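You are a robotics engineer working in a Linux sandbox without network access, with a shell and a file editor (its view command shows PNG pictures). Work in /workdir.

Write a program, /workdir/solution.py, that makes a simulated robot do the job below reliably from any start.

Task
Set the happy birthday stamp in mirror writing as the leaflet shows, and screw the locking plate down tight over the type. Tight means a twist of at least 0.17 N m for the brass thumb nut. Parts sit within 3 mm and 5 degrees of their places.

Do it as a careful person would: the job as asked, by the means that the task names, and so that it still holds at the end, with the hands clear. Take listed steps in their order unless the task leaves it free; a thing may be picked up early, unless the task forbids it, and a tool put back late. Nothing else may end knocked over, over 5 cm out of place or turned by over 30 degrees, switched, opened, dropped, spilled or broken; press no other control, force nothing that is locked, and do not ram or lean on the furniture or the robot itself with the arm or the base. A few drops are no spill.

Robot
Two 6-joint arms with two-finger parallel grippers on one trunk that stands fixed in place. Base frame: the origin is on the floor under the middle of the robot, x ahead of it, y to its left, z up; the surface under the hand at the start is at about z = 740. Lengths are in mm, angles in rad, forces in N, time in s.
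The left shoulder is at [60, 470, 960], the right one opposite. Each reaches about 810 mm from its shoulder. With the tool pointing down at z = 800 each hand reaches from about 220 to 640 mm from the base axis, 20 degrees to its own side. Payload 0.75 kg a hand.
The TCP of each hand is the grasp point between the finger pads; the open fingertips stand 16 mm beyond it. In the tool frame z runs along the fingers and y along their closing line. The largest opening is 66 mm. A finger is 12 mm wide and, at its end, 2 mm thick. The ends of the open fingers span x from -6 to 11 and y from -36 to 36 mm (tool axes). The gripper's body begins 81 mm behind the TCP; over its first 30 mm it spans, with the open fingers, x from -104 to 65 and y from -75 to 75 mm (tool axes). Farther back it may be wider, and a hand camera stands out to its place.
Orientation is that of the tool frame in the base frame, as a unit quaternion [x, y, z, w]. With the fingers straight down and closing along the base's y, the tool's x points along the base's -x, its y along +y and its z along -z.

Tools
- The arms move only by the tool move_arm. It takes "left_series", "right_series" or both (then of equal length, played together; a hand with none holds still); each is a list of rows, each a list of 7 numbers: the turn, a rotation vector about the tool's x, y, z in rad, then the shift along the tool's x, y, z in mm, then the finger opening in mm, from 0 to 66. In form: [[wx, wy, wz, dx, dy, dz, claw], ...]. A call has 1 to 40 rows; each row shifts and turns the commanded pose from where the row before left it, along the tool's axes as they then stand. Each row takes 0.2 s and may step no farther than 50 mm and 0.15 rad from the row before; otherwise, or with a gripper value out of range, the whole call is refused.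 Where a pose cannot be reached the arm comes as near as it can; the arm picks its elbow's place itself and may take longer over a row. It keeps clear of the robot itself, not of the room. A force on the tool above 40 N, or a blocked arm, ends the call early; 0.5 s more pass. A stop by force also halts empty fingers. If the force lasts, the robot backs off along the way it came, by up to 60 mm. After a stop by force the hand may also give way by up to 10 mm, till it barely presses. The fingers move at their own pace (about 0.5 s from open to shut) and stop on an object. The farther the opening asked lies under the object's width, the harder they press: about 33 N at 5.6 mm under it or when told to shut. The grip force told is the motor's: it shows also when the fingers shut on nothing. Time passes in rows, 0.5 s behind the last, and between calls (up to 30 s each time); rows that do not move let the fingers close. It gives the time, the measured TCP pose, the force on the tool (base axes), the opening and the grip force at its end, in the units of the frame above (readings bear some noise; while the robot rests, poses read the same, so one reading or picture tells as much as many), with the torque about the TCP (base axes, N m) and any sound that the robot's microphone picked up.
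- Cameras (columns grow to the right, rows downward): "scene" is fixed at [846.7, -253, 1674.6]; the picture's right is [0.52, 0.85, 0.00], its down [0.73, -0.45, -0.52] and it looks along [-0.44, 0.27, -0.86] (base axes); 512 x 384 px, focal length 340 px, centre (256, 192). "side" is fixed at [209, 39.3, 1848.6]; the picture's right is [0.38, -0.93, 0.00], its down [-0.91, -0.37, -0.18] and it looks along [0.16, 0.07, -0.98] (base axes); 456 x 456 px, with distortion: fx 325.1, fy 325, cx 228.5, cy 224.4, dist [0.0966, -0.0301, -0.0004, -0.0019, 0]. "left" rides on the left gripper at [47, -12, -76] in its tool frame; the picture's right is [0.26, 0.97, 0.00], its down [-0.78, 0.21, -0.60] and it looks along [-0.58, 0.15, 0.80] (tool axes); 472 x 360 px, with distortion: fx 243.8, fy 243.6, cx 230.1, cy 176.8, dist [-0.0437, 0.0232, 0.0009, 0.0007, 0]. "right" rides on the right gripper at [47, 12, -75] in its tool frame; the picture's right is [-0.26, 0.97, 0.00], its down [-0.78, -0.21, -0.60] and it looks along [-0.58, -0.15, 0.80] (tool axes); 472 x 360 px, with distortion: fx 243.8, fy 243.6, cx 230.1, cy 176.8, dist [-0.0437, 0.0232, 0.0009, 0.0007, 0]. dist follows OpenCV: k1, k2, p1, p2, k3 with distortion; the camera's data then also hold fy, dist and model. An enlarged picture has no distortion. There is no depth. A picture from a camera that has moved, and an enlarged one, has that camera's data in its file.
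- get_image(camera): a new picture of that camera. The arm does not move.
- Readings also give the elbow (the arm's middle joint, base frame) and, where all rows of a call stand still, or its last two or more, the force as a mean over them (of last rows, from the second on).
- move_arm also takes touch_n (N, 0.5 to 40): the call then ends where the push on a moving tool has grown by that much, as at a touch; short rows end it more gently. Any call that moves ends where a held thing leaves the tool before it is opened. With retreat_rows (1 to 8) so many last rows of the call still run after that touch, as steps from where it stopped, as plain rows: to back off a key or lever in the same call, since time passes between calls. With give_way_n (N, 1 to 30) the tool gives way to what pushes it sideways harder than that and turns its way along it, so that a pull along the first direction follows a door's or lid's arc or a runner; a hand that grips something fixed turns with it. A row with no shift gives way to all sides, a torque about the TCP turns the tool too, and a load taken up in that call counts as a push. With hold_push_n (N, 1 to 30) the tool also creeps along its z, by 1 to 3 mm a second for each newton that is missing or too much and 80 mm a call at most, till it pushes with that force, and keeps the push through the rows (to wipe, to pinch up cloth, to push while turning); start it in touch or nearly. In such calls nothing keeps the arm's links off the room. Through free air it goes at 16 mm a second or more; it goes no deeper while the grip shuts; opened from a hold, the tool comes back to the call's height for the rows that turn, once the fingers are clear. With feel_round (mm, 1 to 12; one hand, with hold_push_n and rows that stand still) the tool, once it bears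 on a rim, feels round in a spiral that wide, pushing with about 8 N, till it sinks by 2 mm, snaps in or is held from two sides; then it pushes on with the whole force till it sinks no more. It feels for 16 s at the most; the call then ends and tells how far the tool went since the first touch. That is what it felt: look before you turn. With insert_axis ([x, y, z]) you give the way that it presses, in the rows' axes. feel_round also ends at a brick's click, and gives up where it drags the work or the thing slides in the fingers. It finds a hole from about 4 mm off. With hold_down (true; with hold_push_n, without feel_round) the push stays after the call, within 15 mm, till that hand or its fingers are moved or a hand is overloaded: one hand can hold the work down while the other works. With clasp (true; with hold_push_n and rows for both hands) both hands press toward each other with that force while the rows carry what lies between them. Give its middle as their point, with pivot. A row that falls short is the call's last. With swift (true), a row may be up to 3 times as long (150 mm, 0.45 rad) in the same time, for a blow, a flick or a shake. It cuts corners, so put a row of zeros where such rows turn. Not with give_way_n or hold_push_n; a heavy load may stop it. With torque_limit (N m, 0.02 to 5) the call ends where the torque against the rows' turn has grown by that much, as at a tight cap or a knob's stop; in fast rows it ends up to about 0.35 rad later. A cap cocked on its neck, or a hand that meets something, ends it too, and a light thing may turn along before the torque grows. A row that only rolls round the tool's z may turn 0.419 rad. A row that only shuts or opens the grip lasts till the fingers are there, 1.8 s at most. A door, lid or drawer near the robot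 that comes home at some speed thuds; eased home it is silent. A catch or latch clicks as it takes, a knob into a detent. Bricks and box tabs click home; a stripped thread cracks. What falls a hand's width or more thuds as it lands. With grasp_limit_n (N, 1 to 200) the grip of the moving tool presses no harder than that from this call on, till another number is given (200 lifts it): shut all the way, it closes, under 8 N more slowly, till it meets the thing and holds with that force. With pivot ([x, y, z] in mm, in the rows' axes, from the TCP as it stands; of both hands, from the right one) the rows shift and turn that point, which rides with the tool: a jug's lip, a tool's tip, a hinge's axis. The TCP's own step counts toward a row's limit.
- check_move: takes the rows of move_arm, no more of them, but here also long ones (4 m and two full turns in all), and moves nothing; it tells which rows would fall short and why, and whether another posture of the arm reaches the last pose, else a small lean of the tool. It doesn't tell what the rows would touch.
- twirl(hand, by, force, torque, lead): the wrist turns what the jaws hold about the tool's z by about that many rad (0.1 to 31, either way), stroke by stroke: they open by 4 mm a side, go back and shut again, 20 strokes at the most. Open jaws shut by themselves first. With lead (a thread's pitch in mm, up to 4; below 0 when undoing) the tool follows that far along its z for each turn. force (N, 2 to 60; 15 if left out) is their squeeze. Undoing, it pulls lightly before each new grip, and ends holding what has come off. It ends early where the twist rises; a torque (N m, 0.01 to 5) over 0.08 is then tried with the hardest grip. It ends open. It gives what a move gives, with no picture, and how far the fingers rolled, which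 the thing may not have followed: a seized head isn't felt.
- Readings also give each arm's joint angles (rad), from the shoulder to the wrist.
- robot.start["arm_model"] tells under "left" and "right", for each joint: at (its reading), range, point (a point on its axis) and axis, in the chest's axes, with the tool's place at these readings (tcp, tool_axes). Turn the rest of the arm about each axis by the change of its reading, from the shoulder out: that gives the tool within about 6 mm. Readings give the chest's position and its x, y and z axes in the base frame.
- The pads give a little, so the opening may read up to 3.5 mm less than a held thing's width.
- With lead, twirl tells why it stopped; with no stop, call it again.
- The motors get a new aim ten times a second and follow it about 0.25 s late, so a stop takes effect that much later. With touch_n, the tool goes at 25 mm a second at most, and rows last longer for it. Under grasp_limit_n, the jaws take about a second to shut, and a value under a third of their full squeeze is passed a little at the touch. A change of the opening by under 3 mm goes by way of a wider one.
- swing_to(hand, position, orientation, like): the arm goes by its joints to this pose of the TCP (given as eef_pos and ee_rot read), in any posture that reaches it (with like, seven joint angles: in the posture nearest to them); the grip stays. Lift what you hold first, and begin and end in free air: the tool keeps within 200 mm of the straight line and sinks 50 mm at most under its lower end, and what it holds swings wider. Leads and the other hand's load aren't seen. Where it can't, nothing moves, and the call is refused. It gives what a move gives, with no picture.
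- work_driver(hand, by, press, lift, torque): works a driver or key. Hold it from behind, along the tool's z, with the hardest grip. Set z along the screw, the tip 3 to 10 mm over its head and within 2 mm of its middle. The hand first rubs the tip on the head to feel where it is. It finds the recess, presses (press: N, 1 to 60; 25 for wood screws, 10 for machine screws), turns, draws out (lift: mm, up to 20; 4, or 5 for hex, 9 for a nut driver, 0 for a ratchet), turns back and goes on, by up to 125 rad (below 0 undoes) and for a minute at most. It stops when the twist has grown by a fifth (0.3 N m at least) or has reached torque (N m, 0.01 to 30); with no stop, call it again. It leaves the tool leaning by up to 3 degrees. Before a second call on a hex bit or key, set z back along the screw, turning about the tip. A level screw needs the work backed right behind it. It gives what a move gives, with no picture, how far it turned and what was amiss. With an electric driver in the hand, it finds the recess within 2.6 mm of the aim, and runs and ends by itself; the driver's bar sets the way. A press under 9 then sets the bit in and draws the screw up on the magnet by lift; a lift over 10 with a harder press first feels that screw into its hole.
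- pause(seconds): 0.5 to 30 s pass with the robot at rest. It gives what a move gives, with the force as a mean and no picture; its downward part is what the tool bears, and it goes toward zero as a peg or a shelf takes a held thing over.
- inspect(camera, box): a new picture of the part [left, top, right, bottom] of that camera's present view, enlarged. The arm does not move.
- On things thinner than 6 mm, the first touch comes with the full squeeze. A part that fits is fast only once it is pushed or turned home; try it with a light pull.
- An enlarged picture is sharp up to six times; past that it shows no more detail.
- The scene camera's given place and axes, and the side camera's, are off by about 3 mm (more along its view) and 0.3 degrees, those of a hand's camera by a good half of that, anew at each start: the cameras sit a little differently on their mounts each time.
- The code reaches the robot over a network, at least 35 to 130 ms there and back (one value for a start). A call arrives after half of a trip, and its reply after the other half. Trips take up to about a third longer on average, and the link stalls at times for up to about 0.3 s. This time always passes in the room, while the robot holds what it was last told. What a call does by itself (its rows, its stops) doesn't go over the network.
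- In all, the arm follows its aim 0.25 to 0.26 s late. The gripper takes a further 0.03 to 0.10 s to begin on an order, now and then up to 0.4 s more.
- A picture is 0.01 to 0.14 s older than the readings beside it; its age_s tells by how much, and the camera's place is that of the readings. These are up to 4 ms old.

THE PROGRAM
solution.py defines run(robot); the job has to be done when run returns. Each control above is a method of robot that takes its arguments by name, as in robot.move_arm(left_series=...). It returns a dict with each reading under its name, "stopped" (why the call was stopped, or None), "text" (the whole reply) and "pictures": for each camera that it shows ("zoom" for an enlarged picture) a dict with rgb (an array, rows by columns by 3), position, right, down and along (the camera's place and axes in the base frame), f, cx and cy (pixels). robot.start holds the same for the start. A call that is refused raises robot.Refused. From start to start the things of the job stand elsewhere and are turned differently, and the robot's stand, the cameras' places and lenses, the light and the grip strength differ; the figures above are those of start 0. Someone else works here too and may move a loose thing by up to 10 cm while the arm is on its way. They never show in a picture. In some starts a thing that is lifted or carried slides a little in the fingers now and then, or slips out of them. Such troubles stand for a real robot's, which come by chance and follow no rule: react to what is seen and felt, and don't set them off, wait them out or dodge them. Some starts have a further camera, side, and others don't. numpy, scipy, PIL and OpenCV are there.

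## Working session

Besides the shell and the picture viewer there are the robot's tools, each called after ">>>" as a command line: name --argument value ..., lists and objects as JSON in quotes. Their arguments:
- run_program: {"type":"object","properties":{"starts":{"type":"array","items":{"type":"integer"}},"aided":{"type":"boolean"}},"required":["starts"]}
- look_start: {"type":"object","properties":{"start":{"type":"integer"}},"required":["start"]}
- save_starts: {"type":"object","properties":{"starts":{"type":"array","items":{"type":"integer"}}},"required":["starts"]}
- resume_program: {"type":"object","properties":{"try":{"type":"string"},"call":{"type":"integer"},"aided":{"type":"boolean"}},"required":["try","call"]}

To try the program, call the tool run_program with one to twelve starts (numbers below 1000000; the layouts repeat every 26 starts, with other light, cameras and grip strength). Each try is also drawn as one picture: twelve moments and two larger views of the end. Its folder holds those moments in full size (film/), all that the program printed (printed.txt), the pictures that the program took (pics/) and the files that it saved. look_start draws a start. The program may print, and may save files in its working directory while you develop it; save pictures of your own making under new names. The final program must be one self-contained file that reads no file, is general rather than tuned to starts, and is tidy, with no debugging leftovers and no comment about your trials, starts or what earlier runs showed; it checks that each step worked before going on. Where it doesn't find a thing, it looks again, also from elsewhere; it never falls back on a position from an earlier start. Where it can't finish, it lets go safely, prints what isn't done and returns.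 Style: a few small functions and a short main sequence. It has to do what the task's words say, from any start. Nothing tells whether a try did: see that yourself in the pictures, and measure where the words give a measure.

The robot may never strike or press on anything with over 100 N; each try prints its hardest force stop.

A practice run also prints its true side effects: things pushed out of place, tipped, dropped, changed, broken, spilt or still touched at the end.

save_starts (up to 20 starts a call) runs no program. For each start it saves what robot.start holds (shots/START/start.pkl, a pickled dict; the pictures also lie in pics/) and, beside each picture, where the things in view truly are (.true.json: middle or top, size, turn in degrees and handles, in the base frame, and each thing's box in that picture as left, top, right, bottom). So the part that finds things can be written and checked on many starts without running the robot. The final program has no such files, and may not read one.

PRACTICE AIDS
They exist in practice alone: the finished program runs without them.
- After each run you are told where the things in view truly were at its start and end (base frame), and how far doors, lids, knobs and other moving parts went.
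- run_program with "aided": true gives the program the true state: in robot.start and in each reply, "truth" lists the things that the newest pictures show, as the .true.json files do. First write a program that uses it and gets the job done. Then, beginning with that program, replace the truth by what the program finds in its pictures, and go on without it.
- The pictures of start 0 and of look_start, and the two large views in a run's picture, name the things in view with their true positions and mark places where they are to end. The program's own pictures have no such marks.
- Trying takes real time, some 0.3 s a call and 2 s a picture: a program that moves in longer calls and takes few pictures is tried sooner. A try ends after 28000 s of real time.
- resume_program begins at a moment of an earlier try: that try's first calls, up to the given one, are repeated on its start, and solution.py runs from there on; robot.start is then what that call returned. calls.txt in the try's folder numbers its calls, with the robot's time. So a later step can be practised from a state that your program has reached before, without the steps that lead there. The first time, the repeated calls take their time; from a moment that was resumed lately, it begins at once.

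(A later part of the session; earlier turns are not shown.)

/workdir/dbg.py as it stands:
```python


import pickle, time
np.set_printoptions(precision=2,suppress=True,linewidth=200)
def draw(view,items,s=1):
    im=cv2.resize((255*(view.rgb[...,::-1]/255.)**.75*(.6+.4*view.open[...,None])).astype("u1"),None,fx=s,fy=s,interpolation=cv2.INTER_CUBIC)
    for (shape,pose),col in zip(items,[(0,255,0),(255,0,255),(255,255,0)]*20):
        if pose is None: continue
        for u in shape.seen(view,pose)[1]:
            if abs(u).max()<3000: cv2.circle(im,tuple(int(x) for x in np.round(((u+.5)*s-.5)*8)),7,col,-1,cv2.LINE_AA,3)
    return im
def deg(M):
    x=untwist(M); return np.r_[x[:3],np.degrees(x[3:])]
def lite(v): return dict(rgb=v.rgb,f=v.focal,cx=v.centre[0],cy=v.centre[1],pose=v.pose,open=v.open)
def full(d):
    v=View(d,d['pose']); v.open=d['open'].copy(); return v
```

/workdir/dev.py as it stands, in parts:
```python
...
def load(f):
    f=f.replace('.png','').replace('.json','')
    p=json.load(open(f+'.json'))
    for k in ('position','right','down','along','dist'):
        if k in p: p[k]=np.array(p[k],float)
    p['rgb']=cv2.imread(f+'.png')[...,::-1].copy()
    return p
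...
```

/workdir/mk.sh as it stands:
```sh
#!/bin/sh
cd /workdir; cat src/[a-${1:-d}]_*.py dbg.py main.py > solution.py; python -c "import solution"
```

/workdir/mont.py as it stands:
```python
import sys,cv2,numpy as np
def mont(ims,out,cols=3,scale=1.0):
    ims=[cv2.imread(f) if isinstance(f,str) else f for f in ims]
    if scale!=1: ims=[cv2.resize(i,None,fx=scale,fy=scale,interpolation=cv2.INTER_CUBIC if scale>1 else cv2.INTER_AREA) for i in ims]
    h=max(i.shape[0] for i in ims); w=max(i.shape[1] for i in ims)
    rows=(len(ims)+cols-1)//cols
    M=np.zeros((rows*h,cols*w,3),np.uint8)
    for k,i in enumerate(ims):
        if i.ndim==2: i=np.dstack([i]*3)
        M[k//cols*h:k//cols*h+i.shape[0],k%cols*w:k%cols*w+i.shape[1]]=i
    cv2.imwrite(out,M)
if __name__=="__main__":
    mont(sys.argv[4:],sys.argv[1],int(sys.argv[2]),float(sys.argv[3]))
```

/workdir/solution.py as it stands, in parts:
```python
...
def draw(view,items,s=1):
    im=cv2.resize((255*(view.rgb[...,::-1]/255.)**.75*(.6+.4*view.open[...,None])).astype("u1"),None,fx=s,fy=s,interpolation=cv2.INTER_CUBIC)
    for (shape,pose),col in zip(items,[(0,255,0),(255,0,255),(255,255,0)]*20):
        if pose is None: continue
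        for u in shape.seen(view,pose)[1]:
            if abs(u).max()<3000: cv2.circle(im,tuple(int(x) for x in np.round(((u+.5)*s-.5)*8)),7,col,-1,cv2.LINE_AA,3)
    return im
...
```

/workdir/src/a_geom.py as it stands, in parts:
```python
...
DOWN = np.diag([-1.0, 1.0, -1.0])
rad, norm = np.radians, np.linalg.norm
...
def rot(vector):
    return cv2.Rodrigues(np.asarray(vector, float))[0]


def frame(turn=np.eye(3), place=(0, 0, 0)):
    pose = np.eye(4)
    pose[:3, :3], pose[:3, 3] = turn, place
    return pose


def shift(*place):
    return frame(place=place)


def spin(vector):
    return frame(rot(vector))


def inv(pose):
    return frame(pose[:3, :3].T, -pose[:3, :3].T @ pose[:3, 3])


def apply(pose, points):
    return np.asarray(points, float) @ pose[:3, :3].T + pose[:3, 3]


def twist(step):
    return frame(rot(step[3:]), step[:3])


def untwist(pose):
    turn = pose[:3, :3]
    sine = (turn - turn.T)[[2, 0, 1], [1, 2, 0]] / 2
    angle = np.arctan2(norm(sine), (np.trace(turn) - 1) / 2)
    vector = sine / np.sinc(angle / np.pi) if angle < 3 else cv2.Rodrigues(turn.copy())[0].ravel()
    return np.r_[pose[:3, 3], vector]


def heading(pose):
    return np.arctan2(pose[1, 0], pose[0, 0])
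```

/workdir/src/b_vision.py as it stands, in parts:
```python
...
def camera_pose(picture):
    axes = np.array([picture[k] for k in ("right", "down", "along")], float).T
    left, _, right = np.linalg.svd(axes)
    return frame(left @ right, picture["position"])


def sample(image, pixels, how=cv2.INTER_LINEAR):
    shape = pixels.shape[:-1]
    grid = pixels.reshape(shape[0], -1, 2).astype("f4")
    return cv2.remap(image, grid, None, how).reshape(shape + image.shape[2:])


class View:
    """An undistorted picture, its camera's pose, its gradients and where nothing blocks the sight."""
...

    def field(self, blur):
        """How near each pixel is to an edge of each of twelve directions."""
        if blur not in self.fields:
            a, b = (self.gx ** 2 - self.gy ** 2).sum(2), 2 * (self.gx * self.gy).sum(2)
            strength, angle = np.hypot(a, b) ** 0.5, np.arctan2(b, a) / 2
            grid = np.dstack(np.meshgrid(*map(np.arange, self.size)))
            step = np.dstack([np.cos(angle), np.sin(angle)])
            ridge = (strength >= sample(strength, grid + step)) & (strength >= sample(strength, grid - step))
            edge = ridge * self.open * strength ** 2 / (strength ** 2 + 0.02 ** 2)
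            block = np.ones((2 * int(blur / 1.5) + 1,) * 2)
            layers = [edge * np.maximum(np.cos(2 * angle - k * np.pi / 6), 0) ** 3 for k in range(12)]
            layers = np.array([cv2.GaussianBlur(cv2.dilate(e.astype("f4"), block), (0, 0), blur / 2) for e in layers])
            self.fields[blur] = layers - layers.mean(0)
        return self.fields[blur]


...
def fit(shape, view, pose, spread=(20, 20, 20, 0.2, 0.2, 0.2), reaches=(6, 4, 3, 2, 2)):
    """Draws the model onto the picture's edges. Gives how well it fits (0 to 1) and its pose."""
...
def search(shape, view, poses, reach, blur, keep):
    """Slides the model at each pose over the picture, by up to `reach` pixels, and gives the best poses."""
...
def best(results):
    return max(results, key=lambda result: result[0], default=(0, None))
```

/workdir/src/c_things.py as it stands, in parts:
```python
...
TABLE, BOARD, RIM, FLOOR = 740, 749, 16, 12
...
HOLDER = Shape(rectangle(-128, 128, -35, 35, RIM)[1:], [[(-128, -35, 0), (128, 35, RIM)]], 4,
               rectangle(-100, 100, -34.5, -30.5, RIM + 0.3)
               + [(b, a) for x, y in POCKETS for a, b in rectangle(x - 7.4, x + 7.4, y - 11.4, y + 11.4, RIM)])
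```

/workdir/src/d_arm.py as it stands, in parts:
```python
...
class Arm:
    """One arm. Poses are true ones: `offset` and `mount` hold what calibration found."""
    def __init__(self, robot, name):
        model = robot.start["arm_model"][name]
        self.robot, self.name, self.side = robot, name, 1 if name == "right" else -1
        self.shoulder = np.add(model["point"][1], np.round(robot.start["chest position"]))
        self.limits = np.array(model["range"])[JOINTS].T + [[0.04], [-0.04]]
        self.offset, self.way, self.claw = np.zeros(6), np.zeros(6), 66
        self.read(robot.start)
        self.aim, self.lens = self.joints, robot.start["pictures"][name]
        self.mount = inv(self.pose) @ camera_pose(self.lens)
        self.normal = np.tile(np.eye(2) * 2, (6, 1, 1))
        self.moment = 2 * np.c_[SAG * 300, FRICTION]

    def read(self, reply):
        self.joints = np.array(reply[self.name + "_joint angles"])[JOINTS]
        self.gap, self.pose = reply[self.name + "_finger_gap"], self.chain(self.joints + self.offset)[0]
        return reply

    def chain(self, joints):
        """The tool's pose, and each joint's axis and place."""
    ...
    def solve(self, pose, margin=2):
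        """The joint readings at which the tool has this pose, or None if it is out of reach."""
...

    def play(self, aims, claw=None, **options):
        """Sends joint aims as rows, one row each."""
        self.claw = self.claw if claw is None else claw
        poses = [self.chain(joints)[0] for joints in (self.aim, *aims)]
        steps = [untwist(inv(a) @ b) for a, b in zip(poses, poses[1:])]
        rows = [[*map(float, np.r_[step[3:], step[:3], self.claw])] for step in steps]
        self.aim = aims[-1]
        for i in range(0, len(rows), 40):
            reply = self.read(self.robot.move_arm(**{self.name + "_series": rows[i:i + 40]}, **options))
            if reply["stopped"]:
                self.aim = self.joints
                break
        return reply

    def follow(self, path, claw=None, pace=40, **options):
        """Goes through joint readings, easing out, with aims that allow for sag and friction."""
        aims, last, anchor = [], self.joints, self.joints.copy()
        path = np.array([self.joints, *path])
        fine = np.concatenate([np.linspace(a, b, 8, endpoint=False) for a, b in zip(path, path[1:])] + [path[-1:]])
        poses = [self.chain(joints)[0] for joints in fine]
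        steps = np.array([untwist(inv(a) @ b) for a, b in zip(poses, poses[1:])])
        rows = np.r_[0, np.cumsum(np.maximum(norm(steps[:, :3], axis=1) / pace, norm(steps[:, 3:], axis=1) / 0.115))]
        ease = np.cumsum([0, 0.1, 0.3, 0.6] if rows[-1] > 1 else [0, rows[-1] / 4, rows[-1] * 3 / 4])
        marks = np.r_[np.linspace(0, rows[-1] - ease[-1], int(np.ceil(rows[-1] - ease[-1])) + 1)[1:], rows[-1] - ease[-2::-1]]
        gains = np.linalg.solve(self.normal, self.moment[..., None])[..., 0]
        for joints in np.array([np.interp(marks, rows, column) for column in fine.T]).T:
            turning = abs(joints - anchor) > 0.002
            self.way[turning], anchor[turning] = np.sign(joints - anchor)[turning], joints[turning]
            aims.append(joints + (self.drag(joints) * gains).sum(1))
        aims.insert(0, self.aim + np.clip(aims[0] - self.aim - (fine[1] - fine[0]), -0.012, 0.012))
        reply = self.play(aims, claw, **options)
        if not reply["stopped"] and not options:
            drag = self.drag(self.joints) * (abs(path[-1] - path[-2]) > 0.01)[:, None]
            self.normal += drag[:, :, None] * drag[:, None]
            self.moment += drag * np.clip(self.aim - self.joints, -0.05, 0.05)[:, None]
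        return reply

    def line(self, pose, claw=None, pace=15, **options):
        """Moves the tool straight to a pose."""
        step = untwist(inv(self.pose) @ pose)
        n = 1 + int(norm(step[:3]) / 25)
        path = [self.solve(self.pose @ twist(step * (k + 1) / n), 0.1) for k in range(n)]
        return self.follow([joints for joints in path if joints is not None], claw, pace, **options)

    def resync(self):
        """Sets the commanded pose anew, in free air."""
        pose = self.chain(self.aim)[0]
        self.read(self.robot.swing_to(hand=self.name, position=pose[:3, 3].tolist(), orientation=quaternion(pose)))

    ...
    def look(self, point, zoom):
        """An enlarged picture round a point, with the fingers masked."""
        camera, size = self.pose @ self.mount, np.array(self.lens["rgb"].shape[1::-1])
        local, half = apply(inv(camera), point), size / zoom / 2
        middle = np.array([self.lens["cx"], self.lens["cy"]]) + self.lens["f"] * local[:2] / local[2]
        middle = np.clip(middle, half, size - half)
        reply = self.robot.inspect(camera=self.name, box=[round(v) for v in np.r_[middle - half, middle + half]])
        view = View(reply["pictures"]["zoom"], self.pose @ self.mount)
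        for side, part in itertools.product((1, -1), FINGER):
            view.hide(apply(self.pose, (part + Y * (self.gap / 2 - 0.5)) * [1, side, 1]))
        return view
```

View /workdir/v/a.png

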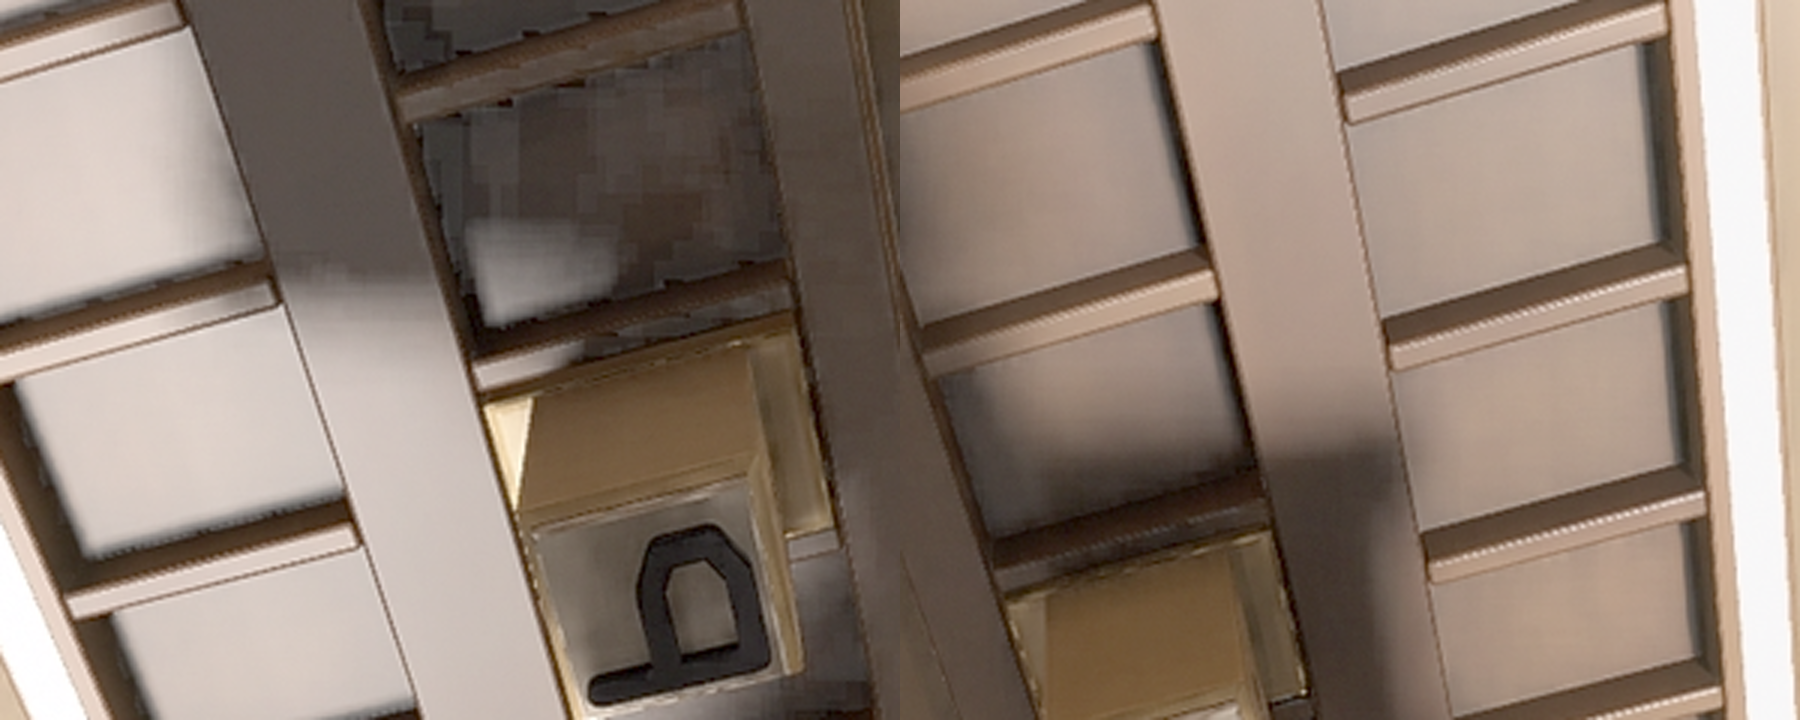

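```bash
cd /workdir; python - <<'E'
s=open('src/b_vision.py').read()
s=s.replace('''    def field(self, blur):''','''    def from_above(self, middle, half, scale):
        """The picture redrawn square to the table, round a point, at `scale` pixels a millimetre."""
        size, pose = int(2 * half * scale), frame(np.diag([1.0, -1, -1]), self.pose[:3, 3])
        local = apply(inv(pose), middle)
        focal, centre = scale * local[2], size / 2 - scale * local[:2]
        rays = np.dstack([*np.meshgrid(np.arange(size) - centre[0], np.arange(size) - centre[1]), np.full((size, size), focal)])
        pixels = self.pixels(rays @ pose[:3, :3] @ self.pose[:3, :3])
        view = View({"rgb": sample(self.rgb, pixels), "f": focal, "cx": centre[0], "cy": centre[1]}, pose)
        view.open &= sample(self.open, pixels, cv2.INTER_NEAREST)
        return view

    def field(self, blur):''')
s=s.replace('''def sample(image''','''def zoom_box(picture, pose, point, zoom):
    """The part of a camera's picture that shows a point enlarged."""
    size, local = np.array(picture["rgb"].shape[1::-1]), apply(inv(pose), point)
    half = size / zoom / 2
    middle = np.clip([picture["cx"], picture["cy"]] + picture["f"] * local[:2] / local[2], half, size - half)
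    return [round(v) for v in np.r_[middle - half, middle + half]]


def sample(image''')
open('src/b_vision.py','w').write(s)
s=open('src/d_arm.py').read()
a=s.index('        camera, size = self.pose @ self.mount'); b=s.index('        for side, part in')
s=s[:a]+'''        camera = self.pose @ self.mount
        reply = self.robot.inspect(camera=self.name, box=zoom_box(self.lens, camera, point, zoom))
        view = View(reply["pictures"]["zoom"], camera)
'''+s[b:]
s+='''
    def vantage(self, point, distance, yaw=0.0):
        """The steepest pose in reach from which the camera sees a point above the fingers."""
        sight = self.mount[:3, :3] @ [0, np.sin(-0.4), np.cos(-0.4)]
        square = rot(np.cross(sight, Z))
        home = np.cross(Z, self.shoulder - point)
        for lean in rad(np.arange(0, 70, 5)):
            turn = rot(home / norm(home) * lean) @ rot(Z * yaw) @ DOWN @ square
            pose = frame(turn, point - turn @ (sight * distance + self.mount[:3, 3]))
            if self.solve(pose, 8) is not None:
                return pose
        return None

    def park(self):
        self.follow([self.solve(frame(DOWN, self.shoulder + [200, -40 * self.side, 40]))], 66)
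'''
open('src/d_arm.py','w').write(s)
E
cat > src/e_calib.py <<'E'


# ---------------------------------------------------------------- the holder, and calibration on it

def fixed_view(robot, name, point, width):
    """An enlarged picture of a fixed camera, about `width` mm wide at the point."""
    picture = robot.start["pictures"][name]
    pose = camera_pose(picture)
    zoom = np.clip(picture["rgb"].shape[0] * norm(pose[:3, 3] - point) / picture["f"] / width, 1, 6)
    return View(robot.inspect(camera=name, box=zoom_box(picture, pose, point, zoom))["pictures"]["zoom"], pose)


def holder_anywhere(view, middle):
    above = view.from_above(middle, 280, 0.8)
    poses = [shift(*middle[:2], BOARD) @ spin(Z * yaw) for yaw in rad(np.arange(0, 360, 2.5))]
    poses = search(HOLDER, above, poses, 130, 2.9, 6)
    poses = [p @ spin(Z * half) @ shift(x, 0, 0) for p in poses for half in (0, np.pi) for x in (-16.8, -8.4, 0, 8.4, 16.8)]
    return best(fit(HOLDER, view, p, (5, 5, 1, 0.01, 0.01, 0.05), (4, 3, 2)) for p in search(HOLDER, above, poses, 3, 1.5, 10))


def holder_near(view, guess, rough):
    """The holder where it is expected; `rough` if the arm is not calibrated yet."""
    sight = guess[:3, 3] - view.pose[:3, 3]
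    poses = [shift(*sight * k) @ guess @ spin(Z * yaw) for k in ((-0.06, -0.03, 0, 0.03, 0.06) if rough else (0,))
             for yaw in rad(np.arange(-10, 10.1, 1.25) if rough else (-1.5, 0, 1.5))]
    found = best(fit(HOLDER, view, p) for p in search(HOLDER, view, poses, 60 if rough else 20, 3, 6 if rough else 2))
    if found[1] is None:
        return found
    return best([found] + [fit(HOLDER, view, found[1] @ shift(x, 0, 0)) for x in (-16.8, 16.8)])


def adjust(arms, sightings, guess):
    """Joint offsets, camera mounts and the holder's place that explain all sightings of the holder."""
    spread = np.r_[np.tile([0.05] * 6 + [1.5] * 3 + [0.004] * 3, 2), 5, 5, 0.015]

    def unpack(x):
        x = x * spread
        for arm, part in zip(arms, x[:24].reshape(2, 12)):
            arm.offset, arm.mount = part[:6], arm.nominal_mount @ twist(part[6:])
            arm.pose = arm.chain(arm.joints + arm.offset)[0]
        return guess @ shift(*x[24:26], 0) @ spin(Z * x[26])

    def misfit(x):
        back = inv(unpack(x))
        return np.concatenate([x, *(untwist(back @ arm.chain(joints + arm.offset)[0] @ arm.mount @ seen)
                                    / [0.8, 0.8, 1.2, 0.015, 0.006, 0.005] for arm, joints, seen in sightings)])

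    result = least_squares(misfit, np.zeros(27), loss="soft_l1", f_scale=2, diff_step=None, ftol=1e-4)
    LOG.append(("resid", result.fun[27:].reshape(-1, 6)))
    return unpack(result.x)


def find_holder(robot, arms):
    middle, found = np.array([450.0, 20, BOARD + RIM]), []
    for name in sorted(set(robot.start["pictures"]) & {"scene", "side"}):
        view = fixed_view(robot, name, middle, 480)
        found.append(holder_anywhere(view, middle))
        LOG.append(("fixed", lite(view), found[-1]))
    for arm in arms:
        if best(found)[0] < 0.35:
            arm.follow([arm.solve(arm.vantage(middle, 380))])
            view = arm.look(middle, 1.4)
            score, pose = holder_anywhere(view, middle)
            found.append(holder_near(view, pose, True) if score else (0, None))
            arm.park()
    score, pose = best(found)
    return shift(*pose[:2, 3], BOARD) @ spin(Z * heading(pose))


def calibrate(arms, guess):
    holder, sightings = guess, []
    for arm in arms:
        count = 0
        for yaw, distance in ((0, 230), (1.2, 190), (2.6, 170), (-0.7, 160), (-1.7, 190), (0.3, 150), (-2.6, 200), (0.8, 240)):
            middle = apply(holder, Z * RIM)
            pose = arm.vantage(middle, distance, yaw * arm.side)
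            if pose is None or count == 6:
                continue
            arm.follow([arm.solve(pose)])
            view = arm.look(middle, distance / 150)
            score, seen = holder_near(view, holder, count < 2)
            LOG.append(("cal", lite(view), (score, seen), arm.name, arm.joints))
            if score > 0.35:
                sightings.append((arm, arm.joints, inv(view.pose) @ seen))
                holder, count = adjust(arms, sightings, guess), count + 1
        arm.park()
    return holder
E
sed -i 's/        self.mount = inv(self.pose) @ camera_pose(self.lens)/        self.mount = self.nominal_mount = inv(self.pose) @ camera_pose(self.lens)/' src/d_arm.py
echo 'LOG=[]' >> dbg.py
cat > main.py <<'E'
def run(robot):
    A=[Arm(robot,h) for h in("right","left")]
    for a in A: a.resync(); a.park()
    t=time.process_time()
    G=find_holder(robot,A); print("fixed",[round(l[2][0],2) for l in LOG],deg(G)[[0,1,5]],time.process_time()-t)
    H=calibrate(A,G); print("cal",np.array([l[2][0] for l in LOG if l[0]=="cal"]),deg(H)[[0,1,5]],time.process_time()-t)
    print("res",[l for l in LOG if l[0]=="resid"][-1][1].std(0))
    for a in A: print(a.offset*1e3,deg(inv(a.nominal_mount)@a.mount))
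    for a,ys in zip(A,((-450,-290,-130),(510,350,190,30))):
        for i,y in enumerate(ys):
            for x in np.arange(270,751,120)[::(-1)**i]:
                p=np.array([x,y,765.]); g=a.vantage(p,300)
                if g is None: print("no",p); continue
                a.follow([a.solve(g)]); LOG.append(("survey",lite(a.look(p,2.4))))
        a.park()
    pickle.dump((H,LOG),open("data.pkl","wb"))
E
./mk.sh e
```

```text
(no output)
```

>>> run_program --starts '[0,1,12,15]'

```text
start 0: the program crashed; ended at 1 s after 2 calls; force stops 0; side effects: none; picture: runs/013_start0/film.png
truly, at the start (base frame, mm): greeting stamp holder middle [410.0, -15.0, 768.0], turned -90.0 degrees; leaf type middle [345.0, 86.0, 766.0], turned -137.0 degrees; flower type middle [418.0, 324.0, 766.0], turned 56.0 degrees; letter h type middle [508.0, 321.0, 766.0], turned 2.0 degrees; letter a type middle [450.0, 377.0, 757.0], turned 92.0 degrees; letter p type middle [286.0, -76.0, 766.0], turned 42.0 degrees; letter p type middle [339.0, -137.0, 766.0], turned 25.0 degrees; letter y type middle [323.0, -293.0, 766.0], turned -84.0 degrees; flower type middle [400.0, 162.0, 766.0], turned 42.0 degrees; leaf type middle [628.0, 224.0, 755.0], turned -82.0 degrees; letter b type middle [504.0, -262.0, 766.0], turned 144.0 degrees; letter i type middle [481.0, -119.0, 766.0], turned -117.0 degrees; letter r type middle [250.0, 247.0, 757.0], turned 103.0 degrees; letter t type middle [497.0, 137.0, 766.0], turned 172.0 degrees; letter h type middle [281.0, -127.0, 766.0], turned 63.0 degrees; letter d type middle [284.0, 67.0, 766.0], turned 171.0 degrees
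truly, at the end (base frame, mm): greeting stamp holder middle [410.0, -15.0, 768.0], turned -90.0 degrees; leaf type middle [345.0, 86.0, 766.0], turned -137.0 degrees; flower type middle [418.0, 324.0, 766.0], turned 56.0 degrees; letter h type middle [508.0, 321.0, 766.0], turned 2.0 degrees; letter a type middle [450.0, 377.0, 757.0], turned 92.0 degrees; letter p type middle [286.0, -76.0, 766.0], turned 42.0 degrees; letter p type middle [339.0, -137.0, 766.0], turned 25.0 degrees; letter y type middle [323.0, -293.0, 766.0], turned -84.0 degrees; flower type middle [400.0, 162.0, 766.0], turned 42.0 degrees; leaf type middle [628.0, 224.0, 755.0], turned -82.0 degrees; letter b type middle [504.0, -262.0, 766.0], turned 144.0 degrees; letter i type middle [481.0, -119.0, 766.0], turned -117.0 degrees; letter r type middle [250.0, 247.0, 757.0], turned 103.0 degrees; letter t type middle [497.0, 137.0, 766.0], turned 172.0 degrees; letter h type middle [281.0, -127.0, 766.0], turned 63.0 degrees; letter d type middle [284.0, 67.0, 766.0], turned 171.0 degrees
Traceback (most recent call last):
  File "solution.py", line 508, in run
    for a in A: a.resync(); a.park()
                            ~~~~~~^^
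  File "solution.py", line 401, in park
    self.follow([self.solve(frame(DOWN, self.shoulder + [200, -40 * self.side, 40]))], 66)
    ~~~~~~~~~~~^^^^^^^^^^^^^^^^^^^^^^^^^^^^^^^^^^^^^^^^^^^^^^^^^^^^^^^^^^^^^^^^^^^^^^^^^^^
  File "solution.py", line 357, in follow
    reply = self.play(aims, claw, **options)
  File "solution.py", line 335, in play
    reply = self.read(self.robot.move_arm(**{self.name + "_series": rows[i:i + 40]}, **options))
                      ~~~~~~~~~~~~~~~~~~~^^^^^^^^^^^^^^^^^^^^^^^^^^^^^^^^^^^^^^^^^^^^^^^^^^^^^^
Refused: row 2 steps farther than a row can; nothing moved

start 1: the program crashed; ended at 19 s after 7 calls; force stops 0; side effects: none; picture: runs/013_start1/film.png
truly, at the start (base frame, mm): greeting stamp holder middle [510.0, 35.0, 768.0], turned -90.0 degrees; leaf type middle [623.0, 234.0, 766.0], turned 100.0 degrees; flower type middle [640.0, 299.0, 766.0], turned -125.0 degrees; letter h type middle [581.0, 172.0, 766.0], turned -47.0 degrees; letter a type middle [520.0, 199.0, 766.0], turned 73.0 degrees; letter p type middle [422.0, 117.0, 766.0], turned 57.0 degrees; letter p type middle [356.0, 136.0, 757.0], turned -178.0 degrees; letter y type middle [421.0, 78.0, 766.0], turned -133.0 degrees; flower type middle [587.0, 275.0, 766.0], turned -27.0 degrees; leaf type middle [583.0, -27.0, 766.0], turned 102.0 degrees; letter b type middle [611.0, -349.0, 757.0], turned 178.0 degrees; letter i type middle [639.0, -238.0, 766.0], turned -131.0 degrees; letter r type middle [458.0, 436.0, 757.0], turned -43.0 degrees; letter t type middle [400.0, -232.0, 766.0], turned -40.0 degrees; letter h type middle [429.0, -114.0, 766.0], turned 119.0 degrees; letter d type middle [725.0, 298.0, 747.0],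 turned 38.0 degrees
truly, at the end (base frame, mm): greeting stamp holder middle [510.0, 35.0, 768.0], turned -90.0 degrees; leaf type middle [623.0, 234.0, 766.0], turned 100.0 degrees; flower type middle [640.0, 299.0, 766.0], turned -125.0 degrees; letter h type middle [581.0, 172.0, 766.0], turned -47.0 degrees; letter a type middle [520.0, 199.0, 766.0], turned 73.0 degrees; letter p type middle [422.0, 117.0, 766.0], turned 57.0 degrees; letter p type middle [356.0, 136.0, 757.0], turned -178.0 degrees; letter y type middle [421.0, 78.0, 766.0], turned -133.0 degrees; flower type middle [587.0, 275.0, 766.0], turned -27.0 degrees; leaf type middle [583.0, -27.0, 766.0], turned 102.0 degrees; letter b type middle [611.0, -349.0, 757.0], turned 178.0 degrees; letter i type middle [639.0, -238.0, 766.0], turned -131.0 degrees; letter r type middle [458.0, 436.0, 757.0], turned -43.0 degrees; letter t type middle [400.0, -232.0, 766.0], turned -40.0 degrees; letter h type middle [429.0, -114.0, 766.0], turned 119.0 degrees; letter d type middle [725.0, 298.0, 747.0], turned 38.0 degrees
fixed [np.float64(0.75), np.float64(0.64)] [513.61  42.78 -90.37] 10.143598875
Traceback (most recent call last):
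  File "solution.py", line 511, in run
    H=calibrate(A,G); print("cal",np.array([l[2][0] for l in LOG if l[0]=="cal"]),deg(H)[[0,1,5]],time.process_time()-t)
  File "solution.py", line 480, in calibrate
    arm.follow([arm.solve(pose)])
    ~~~~~~~~~~^^^^^^^^^^^^^^^^^^^
  File "solution.py", line 357, in follow
    reply = self.play(aims, claw, **options)
  File "solution.py", line 335, in play
    reply = self.read(self.robot.move_arm(**{self.name + "_series": rows[i:i + 40]}, **options))
                      ~~~~~~~~~~~~~~~~~~~^^^^^^^^^^^^^^^^^^^^^^^^^^^^^^^^^^^^^^^^^^^^^^^^^^^^^^
Refused: row 2 steps farther than a row can; nothing moved

start 12: the program crashed; ended at 33 s after 13 calls; force stops 0; side effects: none; picture: runs/013_start12/film.png
truly, at the start (base frame, mm): greeting stamp holder middle [416.0, -36.0, 768.0], turned -40.0 degrees; leaf type middle [335.0, 193.0, 766.0], turned 137.0 degrees; flower type middle [382.0, 170.0, 766.0], turned -16.0 degrees; letter h type middle [583.0, 297.0, 766.0], turned -108.0 degrees; letter a type middle [420.0, 317.0, 766.0], turned -71.0 degrees; letter p type middle [606.0, -235.0, 766.0], turned 129.0 degrees; letter p type middle [506.0, 320.0, 766.0], turned 100.0 degrees; letter y type middle [627.0, -180.0, 766.0], turned -152.0 degrees; flower type middle [629.0, 249.0, 766.0], turned 162.0 degrees; leaf type middle [586.0, 143.0, 766.0], turned -154.0 degrees; letter b type middle [332.0, -258.0, 766.0], turned 147.0 degrees; letter i type middle [394.0, -193.0, 766.0], turned 74.0 degrees; letter r type middle [633.0, 158.0, 766.0], turned 79.0 degrees; letter t type middle [496.0, -337.0, 766.0], turned -145.0 degrees; letter h type middle [517.0, -277.0, 766.0], turned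 99.0 degrees; letter d type middle [557.0, 337.0, 757.0], turned 112.0 degrees
truly, at the end (base frame, mm): greeting stamp holder middle [416.0, -36.0, 768.0], turned -40.0 degrees; leaf type middle [335.0, 193.0, 766.0], turned 137.0 degrees; flower type middle [382.0, 170.0, 766.0], turned -16.0 degrees; letter h type middle [583.0, 297.0, 766.0], turned -108.0 degrees; letter a type middle [420.0, 317.0, 766.0], turned -71.0 degrees; letter p type middle [606.0, -235.0, 766.0], turned 129.0 degrees; letter p type middle [506.0, 320.0, 766.0], turned 100.0 degrees; letter y type middle [627.0, -180.0, 766.0], turned -152.0 degrees; flower type middle [629.0, 249.0, 766.0], turned 162.0 degrees; leaf type middle [586.0, 143.0, 766.0], turned -154.0 degrees; letter b type middle [332.0, -258.0, 766.0], turned 147.0 degrees; letter i type middle [394.0, -193.0, 766.0], turned 74.0 degrees; letter r type middle [633.0, 158.0, 766.0], turned 79.0 degrees; letter t type middle [496.0, -337.0, 766.0], turned -145.0 degrees; letter h type middle [517.0, -277.0, 766.0], turned 99.0 degrees; letter d type middle [557.0, 337.0, 757.0], turned 112.0 degrees
fixed [np.float64(0.53), np.float64(0.62)] [416.32 -33.54 -39.99] 9.622082945999999
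Traceback (most recent call last):
  File "solution.py", line 511, in run
    H=calibrate(A,G); print("cal",np.array([l[2][0] for l in LOG if l[0]=="cal"]),deg(H)[[0,1,5]],time.process_time()-t)
  File "solution.py", line 480, in calibrate
    arm.follow([arm.solve(pose)])
    ~~~~~~~~~~^^^^^^^^^^^^^^^^^^^
  File "solution.py", line 357, in follow
    reply = self.play(aims, claw, **options)
  File "solution.py", line 335, in play
    reply = self.read(self.robot.move_arm(**{self.name + "_series": rows[i:i + 40]}, **options))
                      ~~~~~~~~~~~~~~~~~~~^^^^^^^^^^^^^^^^^^^^^^^^^^^^^^^^^^^^^^^^^^^^^^^^^^^^^^
Refused: row 2 steps farther than a row can; nothing moved

start 15: the program crashed; ended at 1 s after 2 calls; force stops 0; side effects: none; picture: runs/013_start15/film.png
truly, at the start (base frame, mm): greeting stamp holder middle [482.0, 100.0, 768.0], turned 88.0 degrees; leaf type middle [380.0, 319.0, 766.0], turned 57.0 degrees; flower type middle [347.0, 197.0, 766.0], turned 89.0 degrees; letter h type middle [300.0, 71.0, 757.0], turned -144.0 degrees; letter a type middle [391.0, 204.0, 766.0], turned -114.0 degrees; letter p type middle [363.0, -74.0, 766.0], turned -115.0 degrees; letter p type middle [617.0, 354.0, 757.0], turned -73.0 degrees; letter y type middle [632.0, -197.0, 766.0], turned -125.0 degrees; flower type middle [365.0, 104.0, 766.0], turned -69.0 degrees; leaf type middle [532.0, 402.0, 757.0], turned 153.0 degrees; letter b type middle [615.0, -273.0, 766.0], turned -11.0 degrees; letter i type middle [430.0, -351.0, 766.0], turned 71.0 degrees; letter r type middle [403.0, 396.0, 757.0], turned 15.0 degrees; letter t type middle [304.0, -82.0, 757.0], turned -165.0 degrees; letter h type middle [571.0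, -326.0, 766.0], turned -92.0 degrees; letter d type middle [558.0, 203.0, 766.0], turned 76.0 degrees
truly, at the end (base frame, mm): greeting stamp holder middle [482.0, 100.0, 768.0], turned 88.0 degrees; leaf type middle [380.0, 319.0, 766.0], turned 57.0 degrees; flower type middle [347.0, 197.0, 766.0], turned 89.0 degrees; letter h type middle [300.0, 71.0, 757.0], turned -144.0 degrees; letter a type middle [391.0, 204.0, 766.0], turned -114.0 degrees; letter p type middle [363.0, -74.0, 766.0], turned -115.0 degrees; letter p type middle [617.0, 354.0, 757.0], turned -73.0 degrees; letter y type middle [632.0, -197.0, 766.0], turned -125.0 degrees; flower type middle [365.0, 104.0, 766.0], turned -69.0 degrees; leaf type middle [532.0, 402.0, 757.0], turned 153.0 degrees; letter b type middle [615.0, -273.0, 766.0], turned -11.0 degrees; letter i type middle [430.0, -351.0, 766.0], turned 71.0 degrees; letter r type middle [403.0, 396.0, 757.0], turned 15.0 degrees; letter t type middle [304.0, -82.0, 757.0], turned -165.0 degrees; letter h type middle [571.0, -326.0, 766.0], turned -92.0 degrees; letter d type middle [558.0, 203.0, 766.0], turned 76.0 degrees
Traceback (most recent call last):
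  File "solution.py", line 508, in run
    for a in A: a.resync(); a.park()
                            ~~~~~~^^
  File "solution.py", line 401, in park
    self.follow([self.solve(frame(DOWN, self.shoulder + [200, -40 * self.side, 40]))], 66)
    ~~~~~~~~~~~^^^^^^^^^^^^^^^^^^^^^^^^^^^^^^^^^^^^^^^^^^^^^^^^^^^^^^^^^^^^^^^^^^^^^^^^^^^
  File "solution.py", line 357, in follow
    reply = self.play(aims, claw, **options)
  File "solution.py", line 335, in play
    reply = self.read(self.robot.move_arm(**{self.name + "_series": rows[i:i + 40]}, **options))
                      ~~~~~~~~~~~~~~~~~~~^^^^^^^^^^^^^^^^^^^^^^^^^^^^^^^^^^^^^^^^^^^^^^^^^^^^^^
Refused: row 2 steps farther than a row can; nothing moved
```

```bash
cd /workdir; python - <<'E'
s=open('src/d_arm.py').read()
a=s.index('    def play('); b=s.index('    def line(')
s=s[:a]+'''    def play(self, aims, claw=None, **options):
        """Sends joint aims as rows, one row each unless it is too long."""
        self.claw, rows = self.claw if claw is None else claw, []
        for start, end in zip([self.aim, *aims], aims):
            step = untwist(inv(self.chain(start)[0]) @ self.chain(end)[0])
            n = 1 + int(max(norm(step[:3]) / 48, norm(step[3:]) / 0.145))
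            rows += [[*map(float, np.r_[step[3:], rot(-step[3:] * k / n) @ step[:3]] / n), self.claw] for k in range(n)]
        self.aim = aims[-1]
        for i in range(0, len(rows), 40):
            reply = self.read(self.robot.move_arm(**{self.name + "_series": rows[i:i + 40]}, **options))
            if reply["stopped"]:
                self.aim = self.joints
                break
        return reply

    def follow(self, path, claw=None, pace=40, **options):
        """Goes through joint readings, easing out, with aims that allow for sag and friction."""
        path = np.array([self.joints, *path])
        fine = np.concatenate([np.linspace(a, b, 8, endpoint=False) for a, b in zip(path, path[1:])] + [path[-1:]])
        poses = [self.chain(joints)[0] for joints in fine]
        steps = np.array([untwist(inv(a) @ b) for a, b in zip(poses, poses[1:])])
        rows = np.r_[0, np.cumsum(np.maximum(norm(steps[:, :3], axis=1) / pace, norm(steps[:, 3:], axis=1) / 0.125))]
        ease = min(1, rows[-1]) * np.array([0.4, 0.1, 0])
        marks = np.r_[np.linspace(0, max(rows[-1] - 1, 0), int(np.ceil(rows[-1])))[1:], rows[-1] - ease]
        gains, anchor, aims = np.linalg.solve(self.normal, self.moment[..., None])[..., 0], self.joints.copy(), []
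        for joints in np.array([np.interp(marks, rows, column) for column in fine.T]).T:
            turning = abs(joints - anchor) > 0.002
            self.way[turning], anchor[turning] = np.sign(joints - anchor)[turning], joints[turning]
            if not aims:
                aims.append(self.joints + (self.drag(self.joints) * gains).sum(1))
            aims.append(joints + (self.drag(joints) * gains).sum(1))
        reply = self.play(aims, claw, **options)
        if not reply["stopped"] and not options and abs(self.joints - path[-1]).max() < 0.03:
            drag = self.drag(self.joints) * (abs(path[-1] - path[-2]) > 0.01)[:, None]
            self.normal += drag[:, :, None] * drag[:, None]
            self.moment += drag * (self.aim - self.joints)[:, None]
        return reply

'''+s[b:]
open('src/d_arm.py','w').write(s)
s=open('src/e_calib.py').read()
s=s.replace("2), 5, 5, 0.015]","2), 7, 7, 0.015]").replace("diff_step=None, ","")
open('src/e_calib.py','w').write(s)
E
./mk.sh e
cat > mock.py <<'E'
"""dry run: kinematics only, recorded pictures"""
import pickle,numpy as np,solution as S
class R:
    class Refused(Exception): pass
    def __init__(s,n=0):
        s.start=pickle.load(open(f'shots/{n}/start.pkl','rb')); s.A={h:S.Arm(s,h) for h in('left','right')}; s.P={h:a.pose for h,a in s.A.items()}; s.n=0
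    def reply(s):
        r={'stopped':None}
        for h,a in s.A.items():
            q=a.solve(s.P[h],0); assert q is not None,'unreachable'
            r[h+'_joint angles']=np.insert(q,2,0); r[h+'_finger_gap']=66
        return r
    def swing_to(s,**k): return s.reply()
    def move_arm(s,**k):
        for h in s.A:
            for r in k.get(h+'_series',[]):
                assert S.norm(r[:3])<=.15 and S.norm(r[3:6])<=50; s.P[h]=s.P[h]@S.twist(np.r_[r[3:6],r[:3]]); s.n+=1
        return s.reply()
    def inspect(s,camera,box): return {'pictures':{'zoom':s.start['pictures'][camera]}}
if __name__=='__main__':
    r=R(); S.run(r); print(r.n)
E
timeout 500 python mock.py 2>&1 | tail -5
```

```text
           ~~~~~^^^
  File "/workdir/solution.py", line 513, in run
    print("res",[l for l in LOG if l[0]=="resid"][-1][1].std(0))
                ~~~~~~~~~~~~~~~~~~~~~~~~~~~~~~~~~^^^^
IndexError: list index out of range
```

```bash
cd /workdir; python - <<'E'
import solution as S, mock, numpy as np
r=mock.R(); A=list(r.A.values())[::-1]
for a,ys in zip(A,((-450,-290,-130),(510,350,190,30))):
    for i,y in enumerate(ys):
        o=[]
        for x in np.arange(270,751,120):
            p=np.array([x,y,765.]); g=a.vantage(p,300); o.append(None if g is None else g[:3,3].round())
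        print(y,*o)
E
```

```text
-450 [ 298. -457.  980.] [ 418. -457.  980.] [ 538. -457.  980.] [ 602. -459.  980.] [ 667. -461.  965.]
-290 [ 298. -297.  980.] [ 418. -297.  980.] [ 538. -297.  980.] [ 604. -314.  979.] [ 654. -330.  956.]
-130 [ 298. -137.  980.] [ 418. -137.  980.] [ 508. -160.  980.] [ 579. -185.  969.] [ 650. -201.  944.]
510 [298. 516. 980.] [418. 516. 980.] [538. 516. 980.] [601. 512. 980.] [667. 510. 965.]
350 [298. 356. 980.] [418. 356. 980.] [538. 356. 980.] [602. 368. 979.] [668. 375. 964.]
190 [298. 196. 980.] [418. 196. 980.] [522. 206. 981.] [590. 229. 974.] [660. 244. 954.]
30 [298.  36. 980.] [406.  51. 980.] [484.  88. 972.] [571. 103. 960.] [645. 121. 931.]
```

>>> run_program --starts '[1]'

```text
start 1: the program ran to its end; ended at 175 s after 104 calls; force stops 0; side effects: none; picture: runs/014_start1/film.png
truly, at the start (base frame, mm): greeting stamp holder middle [510.0, 35.0, 768.0], turned -90.0 degrees; leaf type middle [623.0, 234.0, 766.0], turned 100.0 degrees; flower type middle [640.0, 299.0, 766.0], turned -125.0 degrees; letter h type middle [581.0, 172.0, 766.0], turned -47.0 degrees; letter a type middle [520.0, 199.0, 766.0], turned 73.0 degrees; letter p type middle [422.0, 117.0, 766.0], turned 57.0 degrees; letter p type middle [356.0, 136.0, 757.0], turned -178.0 degrees; letter y type middle [421.0, 78.0, 766.0], turned -133.0 degrees; flower type middle [587.0, 275.0, 766.0], turned -27.0 degrees; leaf type middle [583.0, -27.0, 766.0], turned 102.0 degrees; letter b type middle [611.0, -349.0, 757.0], turned 178.0 degrees; letter i type middle [639.0, -238.0, 766.0], turned -131.0 degrees; letter r type middle [458.0, 436.0, 757.0], turned -43.0 degrees; letter t type middle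 [400.0, -232.0, 766.0], turned -40.0 degrees; letter h type middle [429.0, -114.0, 766.0], turned 119.0 degrees; letter d type middle [725.0, 298.0, 747.0], turned 38.0 degrees
truly, at the end (base frame, mm): greeting stamp holder middle [510.0, 35.0, 768.0], turned -90.0 degrees; leaf type middle [623.0, 234.0, 766.0], turned 100.0 degrees; flower type middle [640.0, 299.0, 766.0], turned -125.0 degrees; letter h type middle [581.0, 172.0, 766.0], turned -47.0 degrees; letter a type middle [520.0, 199.0, 766.0], turned 73.0 degrees; letter p type middle [422.0, 117.0, 766.0], turned 57.0 degrees; letter p type middle [356.0, 136.0, 757.0], turned -178.0 degrees; letter y type middle [421.0, 78.0, 766.0], turned -133.0 degrees; flower type middle [587.0, 275.0, 766.0], turned -27.0 degrees; leaf type middle [583.0, -27.0, 766.0], turned 102.0 degrees; letter b type middle [611.0, -349.0, 757.0], turned 178.0 degrees; letter i type middle [639.0, -238.0, 766.0], turned -131.0 degrees; letter r type middle [458.0, 436.0, 757.0], turned -43.0 degrees; letter t type middle [400.0, -232.0, 766.0], turned -40.0 degrees; letter h type middle [429.0, -114.0, 766.0], turned 119.0 degrees; letter d type middle [725.0, 298.0, 747.0], turned 38.0 degrees
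fixed [np.float64(0.75), np.float64(0.64)] [513.61  42.78 -90.37] 9.815194098
cal [0.71 0.77 0.72 0.76 0.68 0.73 0.72 0.78 0.73 0.72 0.68 0.75] [516.66  36.47 -89.16] 26.793377353
res [5.8  0.62 0.64 0.41 0.78 0.36]
[  6.36  -0.42   4.26  -7.16 -48.21 -64.03] [ 0.66  0.97  0.57 -0.34  0.11  0.04]
[ -3.04   6.88  -4.32  -8.36 -19.65  37.95] [ 0.2   0.4   0.22 -0.18  0.01 -0.01]
```

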